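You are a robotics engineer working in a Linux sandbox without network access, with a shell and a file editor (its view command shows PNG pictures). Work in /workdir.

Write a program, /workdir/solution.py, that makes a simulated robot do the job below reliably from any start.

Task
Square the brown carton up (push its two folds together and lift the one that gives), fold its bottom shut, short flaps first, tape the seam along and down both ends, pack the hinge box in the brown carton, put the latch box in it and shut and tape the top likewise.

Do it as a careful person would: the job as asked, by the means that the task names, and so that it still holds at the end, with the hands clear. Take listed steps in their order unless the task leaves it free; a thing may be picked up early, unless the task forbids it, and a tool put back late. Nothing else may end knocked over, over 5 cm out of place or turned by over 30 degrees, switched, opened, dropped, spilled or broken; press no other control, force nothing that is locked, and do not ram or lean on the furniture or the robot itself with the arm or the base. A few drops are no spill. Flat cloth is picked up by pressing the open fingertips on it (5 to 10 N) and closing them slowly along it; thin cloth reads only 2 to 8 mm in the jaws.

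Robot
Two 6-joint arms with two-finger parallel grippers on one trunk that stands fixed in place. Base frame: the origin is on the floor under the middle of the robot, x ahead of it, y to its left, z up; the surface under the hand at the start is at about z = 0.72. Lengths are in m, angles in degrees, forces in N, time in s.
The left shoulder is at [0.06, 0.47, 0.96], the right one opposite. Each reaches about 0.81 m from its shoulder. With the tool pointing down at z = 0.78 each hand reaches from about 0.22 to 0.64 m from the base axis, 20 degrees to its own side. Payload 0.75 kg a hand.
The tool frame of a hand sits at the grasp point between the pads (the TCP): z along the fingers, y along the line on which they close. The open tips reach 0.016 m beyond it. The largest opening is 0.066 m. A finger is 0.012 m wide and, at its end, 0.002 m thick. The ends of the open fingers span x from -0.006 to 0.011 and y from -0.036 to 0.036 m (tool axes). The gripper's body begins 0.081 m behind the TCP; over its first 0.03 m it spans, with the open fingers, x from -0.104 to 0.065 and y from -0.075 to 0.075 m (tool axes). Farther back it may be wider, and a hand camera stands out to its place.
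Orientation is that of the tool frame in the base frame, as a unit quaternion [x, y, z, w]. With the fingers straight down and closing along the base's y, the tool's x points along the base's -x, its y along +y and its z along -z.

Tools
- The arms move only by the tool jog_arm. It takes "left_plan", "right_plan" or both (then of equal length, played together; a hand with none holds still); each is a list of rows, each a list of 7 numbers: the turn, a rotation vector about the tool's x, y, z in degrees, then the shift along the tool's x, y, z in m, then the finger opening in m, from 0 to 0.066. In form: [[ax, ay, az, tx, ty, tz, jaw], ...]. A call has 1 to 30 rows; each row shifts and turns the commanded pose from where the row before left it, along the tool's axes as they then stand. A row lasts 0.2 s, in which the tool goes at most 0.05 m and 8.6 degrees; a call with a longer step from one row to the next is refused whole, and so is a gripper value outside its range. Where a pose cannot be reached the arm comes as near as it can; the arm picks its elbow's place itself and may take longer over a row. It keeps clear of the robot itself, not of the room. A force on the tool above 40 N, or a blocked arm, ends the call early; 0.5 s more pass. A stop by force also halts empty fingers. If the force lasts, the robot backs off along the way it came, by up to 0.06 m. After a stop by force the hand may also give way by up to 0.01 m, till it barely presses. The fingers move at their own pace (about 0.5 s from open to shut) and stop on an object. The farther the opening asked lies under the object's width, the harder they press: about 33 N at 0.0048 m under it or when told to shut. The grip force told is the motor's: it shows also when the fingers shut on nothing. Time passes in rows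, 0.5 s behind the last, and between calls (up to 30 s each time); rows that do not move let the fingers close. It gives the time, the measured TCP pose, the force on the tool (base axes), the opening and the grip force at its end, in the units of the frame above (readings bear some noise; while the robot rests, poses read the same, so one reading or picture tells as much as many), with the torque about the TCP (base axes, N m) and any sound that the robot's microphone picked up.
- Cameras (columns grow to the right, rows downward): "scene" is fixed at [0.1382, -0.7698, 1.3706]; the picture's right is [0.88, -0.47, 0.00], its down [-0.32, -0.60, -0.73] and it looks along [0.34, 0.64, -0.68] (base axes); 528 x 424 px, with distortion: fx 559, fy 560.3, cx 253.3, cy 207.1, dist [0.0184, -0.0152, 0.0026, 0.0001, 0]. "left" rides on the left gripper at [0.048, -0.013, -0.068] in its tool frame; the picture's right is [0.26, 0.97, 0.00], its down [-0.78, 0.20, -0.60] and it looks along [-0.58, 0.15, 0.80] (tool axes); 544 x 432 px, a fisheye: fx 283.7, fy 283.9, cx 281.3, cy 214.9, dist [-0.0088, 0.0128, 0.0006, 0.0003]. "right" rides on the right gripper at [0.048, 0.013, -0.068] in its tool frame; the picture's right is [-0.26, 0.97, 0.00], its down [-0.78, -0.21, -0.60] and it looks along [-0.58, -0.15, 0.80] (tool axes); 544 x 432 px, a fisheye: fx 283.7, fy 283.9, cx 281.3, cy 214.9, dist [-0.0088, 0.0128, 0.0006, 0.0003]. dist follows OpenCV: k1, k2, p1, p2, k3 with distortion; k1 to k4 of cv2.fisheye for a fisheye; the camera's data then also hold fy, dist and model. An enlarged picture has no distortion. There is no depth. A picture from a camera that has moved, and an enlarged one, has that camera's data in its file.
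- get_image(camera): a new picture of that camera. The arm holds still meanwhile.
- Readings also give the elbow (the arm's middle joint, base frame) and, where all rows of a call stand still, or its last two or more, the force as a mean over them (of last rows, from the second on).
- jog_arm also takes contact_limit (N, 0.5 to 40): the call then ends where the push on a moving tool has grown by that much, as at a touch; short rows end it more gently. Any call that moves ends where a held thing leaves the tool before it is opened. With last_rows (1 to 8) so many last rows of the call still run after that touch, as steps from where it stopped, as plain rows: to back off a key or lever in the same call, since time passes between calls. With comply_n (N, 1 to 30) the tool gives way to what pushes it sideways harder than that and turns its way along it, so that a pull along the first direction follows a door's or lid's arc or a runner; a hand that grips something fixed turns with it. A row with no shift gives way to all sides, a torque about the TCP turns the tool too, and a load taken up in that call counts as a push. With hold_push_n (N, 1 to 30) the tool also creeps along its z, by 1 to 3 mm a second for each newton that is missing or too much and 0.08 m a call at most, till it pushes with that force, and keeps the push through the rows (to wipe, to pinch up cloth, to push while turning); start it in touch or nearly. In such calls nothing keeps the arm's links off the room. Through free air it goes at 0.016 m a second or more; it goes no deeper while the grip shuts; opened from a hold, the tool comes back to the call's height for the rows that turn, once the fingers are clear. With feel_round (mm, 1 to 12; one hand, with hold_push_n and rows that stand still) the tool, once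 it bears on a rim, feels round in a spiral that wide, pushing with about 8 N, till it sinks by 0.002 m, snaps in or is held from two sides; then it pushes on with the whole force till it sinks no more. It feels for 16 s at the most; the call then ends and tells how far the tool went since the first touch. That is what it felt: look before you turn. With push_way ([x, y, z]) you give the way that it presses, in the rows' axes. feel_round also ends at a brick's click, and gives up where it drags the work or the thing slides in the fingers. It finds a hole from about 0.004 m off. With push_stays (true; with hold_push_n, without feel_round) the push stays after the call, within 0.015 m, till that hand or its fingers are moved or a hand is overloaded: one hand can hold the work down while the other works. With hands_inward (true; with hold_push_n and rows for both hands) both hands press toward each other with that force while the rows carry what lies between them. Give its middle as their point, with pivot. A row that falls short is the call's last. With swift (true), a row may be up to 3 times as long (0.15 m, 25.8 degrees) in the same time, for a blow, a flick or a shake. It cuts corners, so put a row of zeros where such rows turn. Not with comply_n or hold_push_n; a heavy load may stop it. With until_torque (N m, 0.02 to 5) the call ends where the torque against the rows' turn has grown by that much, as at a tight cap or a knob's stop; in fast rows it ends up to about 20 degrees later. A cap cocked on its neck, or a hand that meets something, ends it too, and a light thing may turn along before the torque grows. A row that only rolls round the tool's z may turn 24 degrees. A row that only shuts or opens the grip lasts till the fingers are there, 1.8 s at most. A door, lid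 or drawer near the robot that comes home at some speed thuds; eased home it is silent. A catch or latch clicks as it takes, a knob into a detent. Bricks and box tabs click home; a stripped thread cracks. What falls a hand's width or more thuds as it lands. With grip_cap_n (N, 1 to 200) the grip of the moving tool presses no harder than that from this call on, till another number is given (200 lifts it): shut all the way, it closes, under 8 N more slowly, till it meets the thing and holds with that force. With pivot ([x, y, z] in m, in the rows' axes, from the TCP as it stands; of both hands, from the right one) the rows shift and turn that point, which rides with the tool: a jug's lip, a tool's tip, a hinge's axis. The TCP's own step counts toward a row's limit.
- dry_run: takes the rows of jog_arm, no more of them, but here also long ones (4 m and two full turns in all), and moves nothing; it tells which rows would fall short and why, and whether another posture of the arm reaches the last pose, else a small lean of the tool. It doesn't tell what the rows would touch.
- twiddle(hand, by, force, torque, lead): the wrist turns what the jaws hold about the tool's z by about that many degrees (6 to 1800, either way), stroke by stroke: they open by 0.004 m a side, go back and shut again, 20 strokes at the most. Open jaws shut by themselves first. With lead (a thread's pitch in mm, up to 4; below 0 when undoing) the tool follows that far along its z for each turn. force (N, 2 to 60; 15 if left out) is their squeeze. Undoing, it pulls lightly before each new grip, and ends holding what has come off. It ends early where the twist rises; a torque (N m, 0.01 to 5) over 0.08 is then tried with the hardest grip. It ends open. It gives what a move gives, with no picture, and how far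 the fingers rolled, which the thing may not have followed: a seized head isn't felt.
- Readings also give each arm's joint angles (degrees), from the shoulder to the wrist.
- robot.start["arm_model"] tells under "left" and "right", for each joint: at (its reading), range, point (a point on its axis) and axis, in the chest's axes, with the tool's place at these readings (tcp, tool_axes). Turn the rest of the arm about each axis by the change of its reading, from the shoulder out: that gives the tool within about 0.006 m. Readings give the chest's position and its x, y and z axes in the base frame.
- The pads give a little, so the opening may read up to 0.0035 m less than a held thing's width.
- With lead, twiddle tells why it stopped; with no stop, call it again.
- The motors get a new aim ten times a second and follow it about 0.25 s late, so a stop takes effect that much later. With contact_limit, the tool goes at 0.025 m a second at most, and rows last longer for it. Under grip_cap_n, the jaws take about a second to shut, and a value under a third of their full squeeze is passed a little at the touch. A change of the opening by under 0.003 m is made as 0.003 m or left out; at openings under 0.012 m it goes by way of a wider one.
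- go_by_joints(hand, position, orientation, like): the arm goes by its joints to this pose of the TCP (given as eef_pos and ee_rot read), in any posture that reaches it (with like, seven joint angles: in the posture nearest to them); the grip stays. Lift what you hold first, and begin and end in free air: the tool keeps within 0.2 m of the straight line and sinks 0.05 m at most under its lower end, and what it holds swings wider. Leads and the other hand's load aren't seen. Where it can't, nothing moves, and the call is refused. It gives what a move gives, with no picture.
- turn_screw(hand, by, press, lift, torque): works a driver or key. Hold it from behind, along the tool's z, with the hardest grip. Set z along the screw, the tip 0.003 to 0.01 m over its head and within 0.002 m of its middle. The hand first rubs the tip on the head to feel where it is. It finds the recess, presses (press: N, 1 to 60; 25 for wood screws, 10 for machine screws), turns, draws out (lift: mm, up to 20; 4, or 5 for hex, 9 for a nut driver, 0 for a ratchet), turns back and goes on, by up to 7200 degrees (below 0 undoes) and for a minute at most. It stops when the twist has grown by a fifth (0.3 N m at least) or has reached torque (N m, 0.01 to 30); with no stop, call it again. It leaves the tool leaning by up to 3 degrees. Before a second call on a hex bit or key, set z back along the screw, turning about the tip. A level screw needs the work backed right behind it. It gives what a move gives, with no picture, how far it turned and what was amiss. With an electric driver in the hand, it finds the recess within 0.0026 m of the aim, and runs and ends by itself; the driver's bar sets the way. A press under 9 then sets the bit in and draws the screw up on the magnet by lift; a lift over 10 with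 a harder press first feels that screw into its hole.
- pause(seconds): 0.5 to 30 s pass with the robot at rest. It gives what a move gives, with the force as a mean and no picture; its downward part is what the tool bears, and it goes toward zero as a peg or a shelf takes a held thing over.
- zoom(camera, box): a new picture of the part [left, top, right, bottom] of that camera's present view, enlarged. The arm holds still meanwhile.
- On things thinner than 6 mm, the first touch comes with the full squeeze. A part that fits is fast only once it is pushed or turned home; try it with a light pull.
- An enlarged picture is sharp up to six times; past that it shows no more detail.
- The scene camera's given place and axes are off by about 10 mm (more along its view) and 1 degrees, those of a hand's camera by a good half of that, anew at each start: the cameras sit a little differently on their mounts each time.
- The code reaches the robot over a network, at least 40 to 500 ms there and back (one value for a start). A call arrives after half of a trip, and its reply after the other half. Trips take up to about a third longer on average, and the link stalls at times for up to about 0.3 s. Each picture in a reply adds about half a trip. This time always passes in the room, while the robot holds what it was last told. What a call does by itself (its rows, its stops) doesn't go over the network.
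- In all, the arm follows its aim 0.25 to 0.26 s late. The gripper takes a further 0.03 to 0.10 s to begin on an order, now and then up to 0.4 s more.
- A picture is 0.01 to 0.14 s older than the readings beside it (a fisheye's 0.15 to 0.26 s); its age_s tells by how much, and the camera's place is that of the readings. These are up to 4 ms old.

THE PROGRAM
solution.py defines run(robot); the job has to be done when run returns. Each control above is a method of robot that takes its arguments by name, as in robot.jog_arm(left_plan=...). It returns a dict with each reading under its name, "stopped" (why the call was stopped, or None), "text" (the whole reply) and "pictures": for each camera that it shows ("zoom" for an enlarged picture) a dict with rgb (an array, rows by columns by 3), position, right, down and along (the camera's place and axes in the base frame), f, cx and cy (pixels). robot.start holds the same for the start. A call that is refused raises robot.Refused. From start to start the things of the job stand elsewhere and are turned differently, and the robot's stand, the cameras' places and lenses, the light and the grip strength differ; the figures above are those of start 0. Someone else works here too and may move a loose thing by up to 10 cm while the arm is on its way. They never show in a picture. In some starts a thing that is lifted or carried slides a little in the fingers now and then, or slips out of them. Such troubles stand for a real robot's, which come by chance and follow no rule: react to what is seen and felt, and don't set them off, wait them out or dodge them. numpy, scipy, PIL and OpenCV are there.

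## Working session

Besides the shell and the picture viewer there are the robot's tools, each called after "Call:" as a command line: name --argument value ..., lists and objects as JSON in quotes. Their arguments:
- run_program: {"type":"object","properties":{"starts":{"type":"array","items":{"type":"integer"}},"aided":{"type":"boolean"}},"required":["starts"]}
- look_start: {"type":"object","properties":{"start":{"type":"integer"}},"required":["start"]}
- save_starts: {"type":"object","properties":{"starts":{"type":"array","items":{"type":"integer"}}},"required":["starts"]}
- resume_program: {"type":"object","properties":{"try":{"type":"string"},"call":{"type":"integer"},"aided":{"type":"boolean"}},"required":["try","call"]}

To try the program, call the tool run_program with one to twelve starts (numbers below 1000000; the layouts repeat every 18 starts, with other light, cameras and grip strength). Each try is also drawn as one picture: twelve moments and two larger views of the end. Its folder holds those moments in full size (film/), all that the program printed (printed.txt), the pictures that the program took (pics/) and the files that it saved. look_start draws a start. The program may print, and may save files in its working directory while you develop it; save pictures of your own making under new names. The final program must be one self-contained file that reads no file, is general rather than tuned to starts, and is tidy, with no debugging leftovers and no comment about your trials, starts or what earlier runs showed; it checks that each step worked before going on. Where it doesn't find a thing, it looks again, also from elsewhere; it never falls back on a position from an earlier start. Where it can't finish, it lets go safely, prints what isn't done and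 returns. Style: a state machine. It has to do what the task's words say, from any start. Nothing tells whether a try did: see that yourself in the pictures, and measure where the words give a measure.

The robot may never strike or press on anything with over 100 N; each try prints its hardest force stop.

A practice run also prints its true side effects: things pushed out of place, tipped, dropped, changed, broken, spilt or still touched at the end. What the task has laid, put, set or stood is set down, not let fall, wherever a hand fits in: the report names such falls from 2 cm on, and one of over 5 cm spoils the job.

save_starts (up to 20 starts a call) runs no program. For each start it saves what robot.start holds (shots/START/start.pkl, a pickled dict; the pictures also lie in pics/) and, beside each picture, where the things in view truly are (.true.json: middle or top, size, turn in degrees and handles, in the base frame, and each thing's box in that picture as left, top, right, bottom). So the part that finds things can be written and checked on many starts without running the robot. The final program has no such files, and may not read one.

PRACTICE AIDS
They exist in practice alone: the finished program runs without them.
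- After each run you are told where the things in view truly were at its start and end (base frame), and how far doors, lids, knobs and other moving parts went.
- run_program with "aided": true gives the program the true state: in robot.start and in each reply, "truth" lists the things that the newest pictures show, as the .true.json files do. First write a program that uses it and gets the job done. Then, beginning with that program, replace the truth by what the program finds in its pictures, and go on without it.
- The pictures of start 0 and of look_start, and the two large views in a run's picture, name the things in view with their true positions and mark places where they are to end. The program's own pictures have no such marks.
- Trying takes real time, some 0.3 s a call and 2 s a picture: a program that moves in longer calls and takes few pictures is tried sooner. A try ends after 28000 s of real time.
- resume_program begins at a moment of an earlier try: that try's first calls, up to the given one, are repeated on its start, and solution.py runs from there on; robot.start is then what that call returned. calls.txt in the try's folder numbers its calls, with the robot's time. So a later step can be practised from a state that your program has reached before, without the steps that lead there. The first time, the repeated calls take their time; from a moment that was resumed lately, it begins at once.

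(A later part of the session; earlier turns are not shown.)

```bash
cd /workdir/dev; cat cart.py p1.py p2.py gunlib.py p3.py; cat mk.sh last.sh
```

```text
A2,B2,HS,HL,FL=0.1115,0.0765,0.042,0.0455,0.076
def cart(b):
    """true carton frame: x to the left wall, y to the back wall, z to the top; origin in the middle"""
    t=b.truth; P=[];Q=[]
    def add(n,k,p):
        if n in b.seen and k in t[n]: P.append(p); Q.append(t[n][k])
    add('brown carton','centre',[0,-B2,0])
    for w,p in (('left',[A2,0]),('right',[-A2,0]),('back',[0,B2]),('front',[0,-B2])):
        add('brown carton %s wall'%w,'centre',p+[0])
        h=HS if w in('left','right') else HL
        add('brown carton %s top flap'%w,'pivot',p+[h]); add('brown carton %s bottom flap'%w,'pivot',p+[-h])
    P=np.array(P,float);Q=np.array(Q,float)
    R=Rot.align_vectors(Q-Q.mean(0),P-P.mean(0))[0].as_matrix()
    return pose(Q.mean(0)-R@P.mean(0),R)
def csay(b,tag=''):
    T=cart(b); t=b.truth
    g = lambda n: ('%.0f' % t[n]['now'] + ('' if n in b.seen else '?')) if n in t else '-'
    print(f"[{b.n}] {tag} c{T[:3,3].round(3)} head {np.degrees(np.arctan2(T[1,0],T[0,0])):.1f} up{T[2,:3].round(2)} wall {g('brown carton left wall')}",*[' %s %s'%(e[0],' '.join(g('brown carton %s %s flap' % (w, e)) for w in ('left', 'right', 'front', 'back'))) for e in ('bottom','top')],'FL',b.force('left').round(0),'FR',b.force('right').round(0),(b.r['stopped'] or '')[:60])
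    return T
def tip(b,h): return apply(b.meas(h),[0,0,0.016])
def squeeze(c,head,phi,tau,s,half,flip=True):
    B=rz(head); a=B[:,0]*s
    d=B@rx(phi)@[0,0,1]; z=-a*np.cos(np.radians(tau))-d*np.sin(np.radians(tau))
    R=aim(z,np.cross(a,d))
    if (R[:,0]@d>0)!=flip: R=R@rz(180)
    return at(np.array(c)+a*half,R,[0.011 if flip else -0.006,0,0.016])
TABLE=0.72; UP=np.array([0,0,1.0])
def flat_true(b):
    t=b.truth['brown carton']; F=pose([*t['centre'][:2],0],rz(t['yaw']+90)); return F@pose([0,-0.075,0])
def yaw_of(T): return np.degrees(np.arctan2(T[1,0],T[0,0]))
def fold(a,m=180): return (a+m/2)%m-m/2
def park(b,name,spot):
    t=b.truth[name]; c=np.array(t['centre']); R=rz(fold(t['yaw']+40)-40)@DOWN
    b.go(left=[at([*c[:2],0.86],R)],joints=True,jaw={'left':0.066},free=True)
    b.go(left=at([*c[:2],0.727],R),step=0.02); b.go(jaw={'left':0.0},hold=4,grip_cap_n=200)
    print('grip',b.r['left_finger_gap'])
    b.go(left=[at([*c[:2],0.82],R),at([*spot,0.82],DOWN),at([*spot,0.728],DOWN)],step=0.02)
    b.go(jaw={'left':0.066},hold=3); b.go(left=at([*spot,0.86],DOWN)); b.pic('left'); print(b.truth[name])
def drag(b,F,G):
    P=lambda F,z: at(apply(F,[0,-0.02,z]),F[:3,:3]@DOWN)
    b.go(right=P(F,0.85),joints=True,jaw={'right':0.066},free=True)
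    b.go(right=P(F,0.745),step=0.02,free=True)
    b.go(right=P(F,0.7275),step=0.005,hold=1); b.show('press',['right'])
    W=[blend(F,G,t) for t in np.linspace(0,1,9)[1:]]
    b.go(right=[P(w,0.7275) for w in W],step=0.01); b.show('dragged',['right'])
    b.go(right=P(G,0.80),step=0.02); b.pic('scene'); F=flat_true(b); print('flat',F[:2,3],yaw_of(F))
    return F
RR=aim([0,0.8,-1],[0,1,0.8]); RL=aim([0,-0.85,-1],[0,1,-0.85])
def square(b,F):
    Q=F[:3,:3]; L=lambda y,z,x=0: at(apply(F,[x,y,z]),Q@RL); R=lambda y,z,x=0: at(apply(F,[x,y,z]),Q@RR)
    loc=lambda h: apply(inv(F),tip(b,h))
    ang=lambda: b.truth['brown carton left wall']['now']
    say=lambda t: print(b.n,t,loc('right'),loc('left'),b.force('right'),b.force('left'),ang(),apply(inv(F),b.truth['brown carton']['centre']),b.truth['brown carton']['tilt'],b.r['stopped'] or '')
    b.go(left=[L(0.25,0.88),L(0.205,0.78)],right=[R(-0.15,0.85),R(-0.205,0.78)],jaw={'left':0,'right':0},free=True)
    zl,z=0.7228,0.728
    b.go(left=[L(0.2,0.735),L(0.195,zl+.001)],right=[R(-0.2,0.74),R(-0.2,z)],step=0.006,free=True); say('low')
    g=np.array([0,-0.192,z]); gl=np.array([0,0.19,zl])
    for i in range(12):
        e=np.array([0,0,z])-loc('right'); el=np.array([0,0,zl])-loc('left')
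        g+=[0.2*e[0],0.004,0.4*e[2]]; gl+=[0.2*el[0],-0.002,0.4*el[2]]
        b.go(right=R(g[1],g[2],g[0]),left=L(gl[1],gl[2],gl[0]),hold=1); say('in')
        if g[1]-loc('right')[1]>0.011: break
    yc=loc('right')[1]+0.1505; y0=g[1]; print('crease',yc)
    arc=lambda t,r: R(yc-r*np.cos(np.radians(t)),0.7225+r*np.sin(np.radians(t)),g[0])
    r0=yc-y0
    b.go(right=[R(g[1],g[2]+0.006,g[0]),arc(14,r0)],step=0.002); say('up')
    b.go(right=[arc(22,0.145),arc(30,0.147),arc(45,0.147)],left=L(0.186,zl),step=0.008); say(45)
    b.go(right=[arc(t,0.148) for t in (55,65,75,85)],step=0.008); say(85)
    b.go(left=[L(0.21,0.73),L(0.29,0.82)],step=0.015); say('off')
    for ts in ((95,105,115,125),(130,),(134,),(137,)):
        b.go(right=[arc(t,0.148) for t in ts],step=0.008); say(ts)
    b.call('pause',seconds=3)
    b.go(right=[arc(t,0.152) for t in (120,105,90)]+[arc(80,0.19)],step=0.008); say('off')
def tumble_path(C,end,head,lift=0.018):
    """carton poses and flap leads from lying, through the air, to standing on the far end"""
    s=np.sign(C[0,2]); a=unit(np.cross(UP,C[:3,2]*s)*[1,1,0]); h0=np.degrees(np.arctan2(a[1],a[0]))
    c0=C[:2,3]; out=[]
    for th,u,z,bend in [(0,0,0,14),(3,0,lift,12)]+[(t,(t/90)**2*0.6,lift,11) for t in range(10,91,10)]+[(90,0.8,lift,10),(90,1,lift,10),(90,1,0.008,7),(90,1,0.001,0)]:
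        R=rz((head-h0)*u)@rot(a,th)@C[:3,:3]; t=np.radians(th)
        out.append((pose([*(c0+(np.array(end)-c0)*u),TABLE+(HL+FL)*np.sin(t)+(B2+0.002)*np.cos(t)+z],R),bend))
    return out
def pinch(psi,roll,u=0.0,s=1,w=1,depth=0.04,bend=0):
    R=aim([np.sin(np.radians(psi))*s*w,0,s*np.cos(np.radians(psi))],[0,roll,0])
    return pose([u*s*w,w*B2,-s*HL],rx(bend*s*w))@at([0,0,-s*(FL-depth)],R)
def branch(h,T,sign):
    q=ik(h,T); return q if sign>0 else wrap(q*[1,1,1,1,-1,1]+[0,0,0,180,0,180])
def tumble(b,C,end,head):
    s=np.sign(C[0,2]); w=np.sign(C[2,1]); W=tumble_path(C,end,head)
    H=lambda bend: pinch(30,-w,-0.015,s,w,bend=bend)
    T=C@H(14)
    b.go(right=[at([0.30,-0.24,1.0],RR),branch('right',shift(T@pose([0,0,-0.06]),[0,0,0.06]),1)],joints=True,jaw={'right':0.06},free=True); b.show('pre',['right'])
    b.go(right=[shift(T@pose([0,0,-0.055]),[0,0,-0.008]),shift(T,[0,0,-0.004])],step=0.015); csay(b,'in')
    b.go(right=T,jaw={'right':0.0},hold=4); csay(b,'shut'); b.show('shut',['right'])
    for i,j in ((1,3),(3,7),(7,11),(11,13),(13,15)):
        b.go(right=[c@H(bend) for c,bend in W[i:j]],step=0.015 if j<15 else 0.005,turn=4); T=csay(b,i); print('   want',W[j-1][0][:3,3],W[j-1][0][2,:3])
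        if i==3: b.pic('scene','v1')
    b.go(jaw={'right':0.03},hold=3); csay(b,'open')
    b.go(right=shift(b.aim('right'),b.aim('right')[:3,:3]@[0,0,-0.04]+[0,-0.01,0.02]),step=0.015); b.pic('scene','v2'); csay(b,'out')

def mouth(C):
    """frame in the middle of the upper short hinges: x along the seam to the left, z up"""
    x=C[:3,0]*np.sign(C[1,0]); return pose(C[:3,3]+[0,0,HS],rz(np.degrees(np.arctan2(x[1],x[0]))))
def short_push(s,a,r,tau,gap=0.0):
    """hand pose (mouth frame) that holds the short flap on side s at angle a"""
    sa,ca=np.sin(np.radians(a)),np.cos(np.radians(a)); n=np.array([s*ca,0,sa])
    p=np.array([s*A2,0,0])+r*np.array([-s*sa,0,ca])+(0.00175+gap)*n
    R=ry(s*tau)@rz(90-90*s)@aim([0,0,-1],[0,1,0])
    d=R[:,0]@n
    return at(p-n*min(0.0085*d,-0.0085*d),R,[0.0025,0,0.016])
def shorts(b,M):
    tau=lambda a: np.interp(a,[0,90,120,135,170],[45,42,36,27,15]); r=lambda a: np.interp(a,[0,90,120,145],[0.05,0.04,0.038,0.042])
    P=lambda s,a,gap=0: M@short_push(s,a,r(a),tau(a),gap)
    both=lambda A,gap=0,**k: b.go(left=[P(1,a,gap) for a in A],right=[P(-1,a,gap) for a in A],**k)
    b.go(left=[shift(P(1,0,0.03),[0,0,0.07]),P(1,0,0.02)],right=[shift(P(-1,0,0.03),[0,0,0.07]),P(-1,0,0.02)],joints=True,jaw={'left':0,'right':0},free=True); b.show('pre')
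    a0=0
    for a in (90,120,140,165):
        both(np.linspace(a0,a,2+int((a-a0)/15)),step=0.008); csay(b,'short %g'%a); a0=a
        print('     ',*[(apply(inv(M)@T,[-0.006,0,0.016])*1000).round(1) for h in SIDE for T in (b.meas(h),b.aim(h))])
    both(np.linspace(a0-15,80,5),step=0.01,hold=0); csay(b,'back')
    b.go(left=shift(b.aim('left'),M[:3,:3]@[0.04,0,0.09]),right=shift(b.aim('right'),M[:3,:3]@[-0.04,0,0.09])); csay(b,'off')
def long_push(s,w,a,r,gap=0.0):
    """hand on side s holds the long flap on side w at angle a"""
    sa,ca=np.sin(np.radians(a)),np.cos(np.radians(a)); n=np.array([0,w*ca,sa])
    p=np.array([-s*0.003,w*B2,HL-HS])+r*np.array([0,-w*sa,ca])+(0.00175+gap)*n
    R=rx(-w*np.interp(a,[0,90],[30,14]))@ry(s*42)@rz(90-90*s)@aim([0,0,-1],[0,1,0])@rz(70 if s>0 else 0)
    return at(p+n*(0.0085*abs(R[:,0]@n)+0.002*abs(R[:,1]@n)),R,[0.0025,0,0.016])
def longs(b,M,top):
    r=lambda a: np.interp(a,[0,90],[0.062,0.05])
    P=lambda s,a,gap=0: M@long_push(s,-s,a,r(a),gap)
    both=lambda A,gap=0,**k: b.go(left=[P(1,a,gap) for a in A],right=[P(-1,a,gap) for a in A],**k)
    up=lambda s: shift(P(s,-12,0.01),M[:3,:3]@[s*0.08,0,0.05])
    b.go(left=[up(1),P(1,-12,0.01)],right=[up(-1),P(-1,-12,0.01)],joints=True,jaw={'left':0,'right':0},free=True); b.show('pre')
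    a0=-12
    for a in top:
        both(np.linspace(a0,a,2+int((a-a0)/15)),step=0.008); csay(b,'long %g'%a); a0=a
        print('     ',*[((apply(inv(M),tip(b,h))-apply(inv(M)@b.aim(h),[0,0,0.016]))*1000).round(1) for h in SIDE])
        if b.r['stopped']: return
    b.pic('scene','v3')
    both(np.linspace(min(a0,90),25,5),step=0.01); csay(b,'back')
    b.go(left=shift(b.aim('left'),M[:3,:3]@[0.06,0,0.05]),right=shift(b.aim('right'),M[:3,:3]@[-0.06,0,0.05])); csay(b,'off')
def lean(s,tau): return ry(s*tau)@rz(90-90*s)@DOWN
def lag(b,M): return [((apply(inv(M),tip(b,h))-apply(inv(M)@b.aim(h),[0,0,0.016]))*1000).round(1) for h in SIDE]
def spread_push(s,a,r=0.055):
    w=-s; sa,ca=np.sin(np.radians(a)),np.cos(np.radians(a)); n=np.array([0,-w*ca,sa])
    return at(np.array([0,w*B2,HL-HS])+r*np.array([0,w*sa,ca])+0.004*n,lean(s,27)@rz(-20 if s>0 else 0),[0.0025,0,0.016]),-n
def spread(b,M,top):
    P=lambda s,a: M@spread_push(s,a)[0]
    b.go(left=[shift(P(1,-20),[0,0,0.07]),P(1,-20)],right=[shift(P(-1,-20),[0,0,0.07]),P(-1,-20)],joints=True,jaw={'left':0,'right':0},free=True); csay(b,'in')
    A=np.linspace(-10,top,7)
    b.go(left=[P(1,a) for a in A],right=[P(-1,a) for a in A],step=0.01,push={h:M[:3,:3]@spread_push(s,top)[1]*6 for h,s in SIDE.items()}); csay(b,'spread'); print(*lag(b,M))
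    b.call('pause',seconds=4); csay(b,'held')
    b.go(**{h:[P(s,top*0.4),shift(P(s,top*0.3),[0,0,0.06])] for h,s in SIDE.items()},push={h:[0,0,0] for h in SIDE},step=0.02); csay(b,'off')
def shorts(b,M):
    tau=lambda a: np.interp(a,[0,90,120,143],[40,32,24,17]); r=lambda a: 0.056
    P=lambda s,a,gap=0: M@short_push(s,a,r(a),tau(a),gap)
    N=lambda s,a: -M[:3,:3]@[s*np.cos(np.radians(a)),0,np.sin(np.radians(a))]
    both=lambda A,F,**k: b.go(left=[P(1,a) for a in A],right=[P(-1,a) for a in A],push={h:N(s,A[-1])*F for h,s in SIDE.items()},**k)
    b.go(**{h:[shift(P(s,0,0.03),[0,0,0.07]),P(s,0,0.02)] for h,s in SIDE.items()},joints=True,jaw={'left':0,'right':0},free=True); b.show('pre')
    both(np.linspace(0,90,7),6,step=0.01); csay(b,'short 90'); print(*lag(b,M))
    both(np.linspace(100,145,4),13,step=0.008); csay(b,'short 145'); print(*lag(b,M))
    b.call('pause',seconds=5); csay(b,'held'); print(*lag(b,M))
    both(np.linspace(130,75,4),0,step=0.012); csay(b,'back')
    b.go(left=shift(b.aim('left'),M[:3,:3]@[0.04,0,0.09]),right=shift(b.aim('right'),M[:3,:3]@[-0.04,0,0.09])); csay(b,'off')
def longs(b,M,a0):
    r=lambda a: np.interp(a,[0,90],[0.062,0.05])
    P=lambda s,a,gap=0: M@long_push(s,-s,a,r(a),gap)
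    N=lambda s,a: -M[:3,:3]@[0,-s*np.cos(np.radians(a)),np.sin(np.radians(a))]
    both=lambda A,F,**k: b.go(left=[P(1,a) for a in A],right=[P(-1,a) for a in A],push={h:N(s,A[-1])*F for h,s in SIDE.items()},**k)
    b.go(**{h:[shift(P(s,a0,0.012),[0,0,0.07]),P(s,a0,0.012)] for h,s in SIDE.items()},joints=True,jaw={'left':0,'right':0},free=True); b.show('pre')
    for a,F in ((25,5),(60,8),(91,11)):
        both(np.linspace(a0,a,2+int((a-a0)/15))[1:],F,step=0.008); csay(b,'long %g'%a); a0=a; print(*lag(b,M))
        if b.r['stopped']: return
    b.pic('scene','v3'); b.call('pause',seconds=5)
    both(np.linspace(80,35,4),0,step=0.01); csay(b,'back')
    b.go(left=shift(b.aim('left'),M[:3,:3]@[0.06,0,0.05]),right=shift(b.aim('right'),M[:3,:3]@[-0.06,0,0.05])); csay(b,'off')
WALL=A2+0.00175; TALL=0.1705
def flip_poses(K,th,gap=0.0,h0=0.107,lift=None):
    t=np.radians(th); c,s=np.cos(t),abs(np.sin(t))
    z=max(h0*c,-(TALL-0.002-h0)*c)+(B2+0.002)*s+(0.016*min(1,min(abs(th),180-abs(th))/8) if lift is None else lift)
    tau=14*c
    R=K@at([-WALL-gap-0.007*abs(np.sin(np.radians(tau))),0,z],rx(th)@ry(tau)@aim([1,0,0],[0,-1,0]),[0.0025,0,0.016])
    L=K@at([WALL+gap+0.005,0,z],rx(30)@lean(1,48),[0.0025,0,0.016])
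    return L,R
def flip(b,M):
    K=pose([*M[:2,3],TABLE],M[:3,:3]); x=K[:3,0]
    L,R=flip_poses(K,0,0.025)
    b.go(left=[shift(L,[0,0,0.12]),L],right=[shift(R,[0,0,0.14]),R],joints=True,jaw={'left':0,'right':0.066},free=True); b.show('pre')
    L,R=flip_poses(K,0,0.002); b.go(left=L,right=R,step=0.008,free=True)
    L,R=flip_poses(K,0); b.go(left=[L]*3,right=[R]*3,push={'left':-12*x,'right':12*x}); csay(b,'squeezed'); print(*lag(b,M))
    for A in ((-1,-8,-20,-35,-50),(-65,-80,-90),(-100,-115,-130),(-145,-160,-172),(-180,)):
        P=[flip_poses(K,a,lift=0.012 if a==-1 else None) for a in A]
        b.go(left=[p[0] for p in P],right=[p[1] for p in P],step=0.012,turn=5); T=csay(b,A[-1]); print(*lag(b,M),np.degrees(np.arctan2(T[:3,2]@K[:3,1],-T[2,2])).round(1))
        if A[-1]==-90: b.pic('scene','v2')
    L,R=flip_poses(K,-180,0.03); b.go(left=[flip_poses(K,-180)[0]]*2+[L],right=[flip_poses(K,-180)[1]]*2+[R],push={'left':[0,0,0],'right':[0,0,0]},step=0.01); csay(b,'free')
    b.go(left=shift(L,[0,0,0.18]),right=shift(R,[0,0,0.18]))
ROLLER=np.array([0.1415,-0.0505,0.0]); UP=np.array([0,0,1.0])
def gun_at(p,t,g):
    t=unit(t); c,s=np.cos(np.radians(g)),np.sin(np.radians(g))
    x=-c*UP-s*t; y=-c*t+s*UP
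    return at(p,np.column_stack([x,y,np.cross(x,y)]),ROLLER)
HG=at([-0.030,-0.017,-0.010], ry(-45)@DOWN@rz(180))
def gunsay(b,tag,H=HG):
    t=b.truth.get('red tape gun'); E=b.meas('right')@inv(H)
    print(b.n,tag,'roller',apply(E,ROLLER),'err mm c',np.round((t['centre']-E[:3,3])*1000),'h',np.round((t['handles'][0]-apply(E,[-0.093,-0.017,0]))*1000),'gap',b.r['right_finger_gap'],'F',b.force('right'),b.r['right_ft_torque'],b.r['stopped'] or '',[l for l in b.r['text'].split('\n') if not l.startswith(('clock', 'left_', 'right_', 'chest', 'right joints', 'left joints', 'stops so far', 'stopped in'))] or '')
E_=0.12525
def gun_true(b):
    t=b.truth['red tape gun']; return pose(t['centre'],rz(t['yaw']))
def take_gun(b,G):
    T=G@HG; pre=G@shift(HG,[-0.02,0,0.06])
    b.go(right=[shift(pre,[0,0,0.10])],joints=True,jaw={'right':0.06},free=True); b.show('pre',['right'])
    b.go(right=[pre,G@shift(HG,[-0.012,0,0.012]),T],step=0.015); b.show('at',['right'])
    b.go(jaw={'right':0.0},hold=4); b.show('shut',['right'])
    b.memo['carryright']=([0,0,4.5],apply(inv(HG),[0.02,0,0]))
    b.go(right=shift(T,[0,0,0.02]),step=0.005)
    b.go(right=shift(T,[0,0,0.15]),step=0.015); b.show('up',['right'])
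def roller(M,x,z,g,y=0): return M@gun_at([x,y,z],[1,0,0],g)@HG
def hold_pose(x,z,tau=42): return at([x,0,z+0.0085*np.sin(np.radians(tau))],lean(1,tau),[0.0025,0,0.016])

HV=at([-0.045,-0.017,-0.012],DOWN)
def slide_gun(b,G,G2):
    b.go(right=shift(G@HV,[0,0,0.16]),joints=True,jaw={'right':0.06},free=True); b.show('pre',['right'])
    b.go(right=G@HV,step=0.02); b.go(jaw={'right':0.0},hold=4); b.show('shut',['right'])
    b.go(right=[shift(G@HV,[0,0,0.002]),shift(G2@HV,[0,0,0.002]),G2@HV],step=0.008)
    b.go(jaw={'right':0.06},hold=3); b.go(right=shift(G2@HV,[0,0,0.16])); b.pic('right','v0'); print(b.truth['red tape gun'])
def zoomat(b,name,p,half=70):
    if 'cam' not in b.memo: b.memo['cam']={k:v for k,v in b.pic('scene').items() if k!='rgb'}
    u=Cam(b.memo['cam']).pix(p)
    u=np.clip(u,[half,half*0.8],[528-half,424-half*0.8]); b.pic('scene',name,box=[u[0]-half,u[1]-half*0.8,u[0]+half,u[1]+half*0.8])
def rsay(b,M,tag):
    t=b.truth.get('red tape gun'); E=b.meas('right')@inv(HG); W=b.aim('right')@inv(HG)
    print(b.n,tag,'roller',(apply(inv(M)@E,ROLLER)*1000).round(1),'want',(apply(inv(M)@W,ROLLER)*1000).round(1),'err c',np.round((t['centre']-E[:3,3])*1000@M[:3,:3]),'h',np.round((t['handles'][0]-apply(E,[-0.093,-0.017,0]))*1000@M[:3,:3]),'gap',b.r['right_finger_gap'],'T',(np.array(b.r['right_ft_torque'])@M[:3,:3]).round(2),'c',(apply(inv(M),cart(b)[:3,3])*1000).round(),b.r['stopped'] or '')
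def roll(b,M,pts,F,**k):
    b.tool['right']=apply(inv(HG),ROLLER)
    b.go(right=[roller(M,*p) for p in pts],push={'right':M[:3,:3]@np.array(F,float)},**{'step':0.006,'turn':4,**k})
def side_pose(x,y,z,tau=41): return at([x,y,z+0.0085*np.sin(np.radians(tau))],rx(tau)@ry(18)@rz(-90)@DOWN,[0.0025,0,0.016])
def hzoom(b,h,name,p,half=60):
    c=Cam(dict(f=283.7,fy=283.9,cx=281.3,cy=214.9,model='fisheye',dist=[-0.0088,0.0128,0.0006,0.0003],position=[0,0,0],right=[1,0,0],down=[0,1,0],along=[0,0,1]),b.meas(h)@mount(h))
    u=np.clip(c.pix(p),[half,half*0.8],[544-half,432-half*0.8]); b.pic(h,name,box=[u[0]-half,u[1]-half*0.8,u[0]+half,u[1]+half*0.8])
def drop_gun(b,G):
    T=G@HG
    b.go(right=[shift(T,[0,0,0.15])],joints=True,step=0.025); b.go(right=shift(T,[0,0,0.015]),step=0.015); b.go(right=T,step=0.004)
    b.memo['carryright']=([0,0,0],[0,0,0]); b.go(right=[T,T]); b.go(jaw={'right':0.06},hold=3)
    b.go(right=[G@shift(HG,[-0.012,0,0.012]),G@shift(HG,[-0.02,0,0.06]),G@shift(HG,[-0.02,0,0.16])],step=0.02); b.pic('right'); print(b.truth['red tape gun'])
def clamp_pose(s,gap,z=-0.022,tau=30):
    return at([s*(WALL+gap+0.002),0,z],lean(s,tau)@rz(90*s),[0.0025,0,0.016])
def shove(b,M,M2,F=13,lift=0.006):
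    P=lambda M,s,gap=0,up=0: shift(M@clamp_pose(s,gap),[0,0,up])
    b.tool={h:(0,0,0.016) for h in SIDE}
    b.go(**{h:[P(M,s,0.04,0.11),P(M,s,0.02)] for h,s in SIDE.items()},joints=True,jaw={'left':0,'right':0},free=True)
    b.go(**{h:[P(M,s,0.001)] for h,s in SIDE.items()},step=0.008,free=True)
    b.go(**{h:[P(M,s)]*3 for h,s in SIDE.items()},push={h:-s*F*M[:3,0] for h,s in SIDE.items()}); csay(b,'squeezed'); print(*lag(b,M))
    W=[blend(M,M2,t) for t in np.linspace(0,1,7)]
    b.go(**{h:[P(M,s,0,lift)] for h,s in SIDE.items()},step=0.004)
    b.go(**{h:[P(w,s,0,lift) for w in W[1:]] for h,s in SIDE.items()},step=0.014,turn=4,push={h:-s*F*M2[:3,0] for h,s in SIDE.items()}); csay(b,'moved'); print(*lag(b,M2))
    b.go(**{h:[P(M2,s)] for h,s in SIDE.items()},step=0.004)
    b.go(**{h:[P(M2,s)]*2+[P(M2,s,0.02)] for h,s in SIDE.items()},step=0.01,push={h:[0,0,0] for h in SIDE})
    b.go(**{h:[P(M2,s,0.04,0.11)] for h,s in SIDE.items()}); b.pic('left'); return mouth(csay(b,'off'))
def flip_poses(K,th,gap=0.0,h0=0.107,lift=None):
    t=np.radians(th); c,s=np.cos(t),abs(np.sin(t))
    z=max(h0*c,-(TALL-0.002-h0)*c)+(B2+0.002)*s+(0.016*min(1,min(abs(th),180-abs(th))/8) if lift is None else lift)
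    tau=14*c
    R=K@at([-WALL-gap-0.007*abs(np.sin(np.radians(tau))),0,z],rx(th)@ry(tau)@aim([1,0,0],[0,-1,0]),[0.0025,0,0.016])
    L=K@at([WALL+gap+0.005,0,z],lean(1,46),[0.0025,0,0.016])
    return L,R
def long_push(s,w,a,r,gap=0.0):
    sa,ca=np.sin(np.radians(a)),np.cos(np.radians(a)); n=np.array([0,w*ca,sa])
    p=np.array([-s*0.003,w*B2,HL-HS])+r*np.array([0,-w*sa,ca])+(0.00175+gap)*n
    R=rx(-w*8)@lean(s,35)
    return at(p+n*(0.0085*abs(R[:,0]@n)+0.002*abs(R[:,1]@n)),R,[0.0025,0,0.016])
def spread_push(s,a,r=0.055):
    w=-s; sa,ca=np.sin(np.radians(a)),np.cos(np.radians(a)); n=np.array([0,-w*ca,sa])
    return at(np.array([0,w*B2,HL-HS])+r*np.array([0,w*sa,ca])+0.005*n,lean(s,30),[0.0025,0,0.016]),-n

def pack(b,M,name,z,off):
    b.pic('left'); t=b.truth[name]; B=pose([*t['centre'][:2],TABLE],rz(fold(t['yaw'])))
    H=at([off,0,t['size'][2]-0.017],ry(-14)@DOWN,[0.0025,0,0.016]); up=lambda T,d: shift(T,[0,0,d])
    b.go(left=[up(B@H,0.22),up(B@H,0.08)],joints=True,jaw={'left':0.066},free=True)
    b.go(left=B@H,step=0.02); b.go(jaw={'left':0.0},hold=4); b.show('grip',['left'])
    G=pose([*M[:2,3],z],M[:3,:3]@rz(-90))@pose([0.005,0,0])
    b.go(left=[up(B@H,0.18),shift(G@H,[0,0,0.90-z])],step=0.025,hold=2); b.pic('left'); b.show('over',['left']); print(b.truth[name])
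    b.go(left=up(G@H,0.02),step=0.015); b.show('in',['left']); b.go(left=up(G@H,0.0),step=0.005); b.show('down',['left']); print(b.truth[name]); csay(b,'down'); b.pic('scene','v%d'%b.n)
    b.go(jaw={'left':0.062},hold=3); b.go(left=shift(G@H,[0,0,0.92-z]),step=0.02); b.pic('left','v%d'%b.n); print(b.truth[name]); return mouth(csay(b,'packed'))
def tape(b,M,G,dy=0.004):
    b.tool['left']=(0,0,0.016)
    b.go(left=[M@hold_pose(0.06,0.14),M@hold_pose(0.02,0.075)],joints=True,jaw={'left':0.066},free=True)
    b.go(left=M@hold_pose(0.02,0.007),step=0.01,push={'left':[0,0,-14]}); M=mouth(csay(b,'hold')); print(lag(b,M))
    take_gun(b,G); M=M@pose([0,dy,0])
    b.go(right=[roller(M,-E_-0.06,0.03,-30)],joints=True,step=0.02); b.show('near',['right'])
    def seq(L):
        for p,F in L: roll(b,M,p if isinstance(p,list) else [p],F); rsay(b,M,p[-1] if isinstance(p,list) else p)
    seq([([(-E_-0.02,-0.035,-38),(-E_-0.002,-0.035,-38)],[0,0,0]),((-E_,-0.035,-38),[7,0,0]),((-E_,-0.008,-38),[7.5,0,0]),([(-E_-0.001,0.004,-34),(-0.121,0.016,-28),(-0.112,0.020,-22),(-0.103,0.019,-18)],[0,0,0]),((-0.102,0.017,-18),[0,0,-6]),((-0.055,0.017,-3),[1,0,-6])])
    b.go(left=[M@hold_pose(0.02,0.015),M@hold_pose(0.03,0.05)],push={'left':[0,0,0]},step=0.008); csay(b,'off')
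    b.go(left=M@side_pose(0.04,-0.056,0.04),jaw={'left':0},joints=True,free=True)
    b.go(left=M@side_pose(0.04,-0.056,0.007),step=0.008,push={'left':[0,0,-12]}); csay(b,'side'); print(lag(b,M))
    seq([([(-0.01,0.017,8)],[1,0,-6]),([(0.03,0.017,18)],[1,0,-6]),([(0.07,0.017,27)],[1,0,-6]),([(0.102,0.017,34)],[1,0,-6]),([(0.113,0.019,40),(0.123,0.014,46),(E_+0.003,0.002,52),(E_+0.001,-0.010,52)],[0,0,0]),((E_,-0.011,52),[-7,0,0]),((E_,-0.035,52),[-7.5,0,0])])
    seq([([(E_,-0.035,52),(E_+0.015,-0.035,48)],[0,0,0]),([(E_+0.035,0.0,30),(E_+0.035,0.05,10),(E_+0.03,0.11,0)],[0,0,0])])
    b.go(left=[b.aim('left')]*2+[shift(b.aim('left'),[0.02,0.05,0.08])],push={'left':[0,0,0]})
    drop_gun(b,G); b.pic('scene','v%d'%b.n); return mouth(csay(b,'taped'))
def turn_poses(K,th,axis,ends,gap=0.0,lift=0.0):
    P=(np.array([[0,y,z] for y in (-0.078,0.078) for z in ends])-[0,*axis])@rx(th).T
    z=lift-P[:,2].min(); tau=14*np.cos(np.radians(th))
    R=K@at([-WALL-gap-0.007*abs(np.sin(np.radians(tau))),0,z],rx(th)@ry(tau)@aim([1,0,0],[0,-1,0]),[0.0025,0,0.016])
    L=K@at([WALL+gap+0.002,0,z],lean(1,42)@rz(90),[0.0025,0,0.016])
    return L,R
def turn_over(b,K0,K1,a0,a1,axis,ends,F=12):
    x=K0[:3,0]; b.tool={h:(0,0,0.016) for h in SIDE}
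    L,R=turn_poses(K0,a0,axis,ends,0.025)
    b.go(left=[shift(L,[0,0,0.14]),L],right=[shift(R,[0,0,0.16]),R],joints=True,jaw={'left':0,'right':0.066},free=True); b.show('pre')
    L,R=turn_poses(K0,a0,axis,ends,0.002); b.go(left=L,right=R,step=0.008,free=True)
    L,R=turn_poses(K0,a0,axis,ends); b.go(left=[L]*3,right=[R]*3,push={'left':-F*x,'right':F*x}); csay(b,'squeezed'); print(*lag(b,K0))
    U=np.linspace(0,1,int(abs(a1-a0)/10)+1)
    W=[(0,0.012)]+[(u,0.016) for u in U[1:-1]]+[(1,0.012),(1,0.0)]
    for i in range(0,len(W),3):
        P=[turn_poses(blend(K0,K1,u),a0+(a1-a0)*u,axis,ends,0,l) for u,l in W[i:i+3]]
        b.go(left=[p[0] for p in P],right=[p[1] for p in P],step=0.012,turn=5); T=csay(b,W[i:i+3][-1]); print(*lag(b,K0))
    A,B=turn_poses(K1,a1,axis,ends),turn_poses(K1,a1,axis,ends,0.03)
    b.go(left=[A[0]]*2+[B[0]],right=[A[1]]*2+[B[1]],push={'left':[0,0,0],'right':[0,0,0]},step=0.01); csay(b,'free')
    b.go(left=shift(B[0],[0,0,0.16]),right=shift(B[1],[0,0,0.16]))
#!/bin/bash
# mk.sh exp.py : build solution.py from the library and one experiment
cd /workdir/dev; cat kin.py base.py "$@" > ../solution.py; python3 -m py_compile ../solution.py
#!/bin/bash
# last.sh [cols width] : print log of the newest run and make a montage of its saved pictures
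d=$(ls -d /workdir/runs/* | tail -1); echo $d; cut -c1-${CUT:-230} $d/log.txt | tail -${TAIL:-70}; tail -5 $d/printed.txt | cut -c1-300
rm -f /workdir/pics/m.png; f=$(ls $d/v*.png 2>/dev/null); [ -n "$f" ] && python3 /workdir/mont.py /workdir/pics/m.png ${1:-3} ${2:-528} $f; true
```

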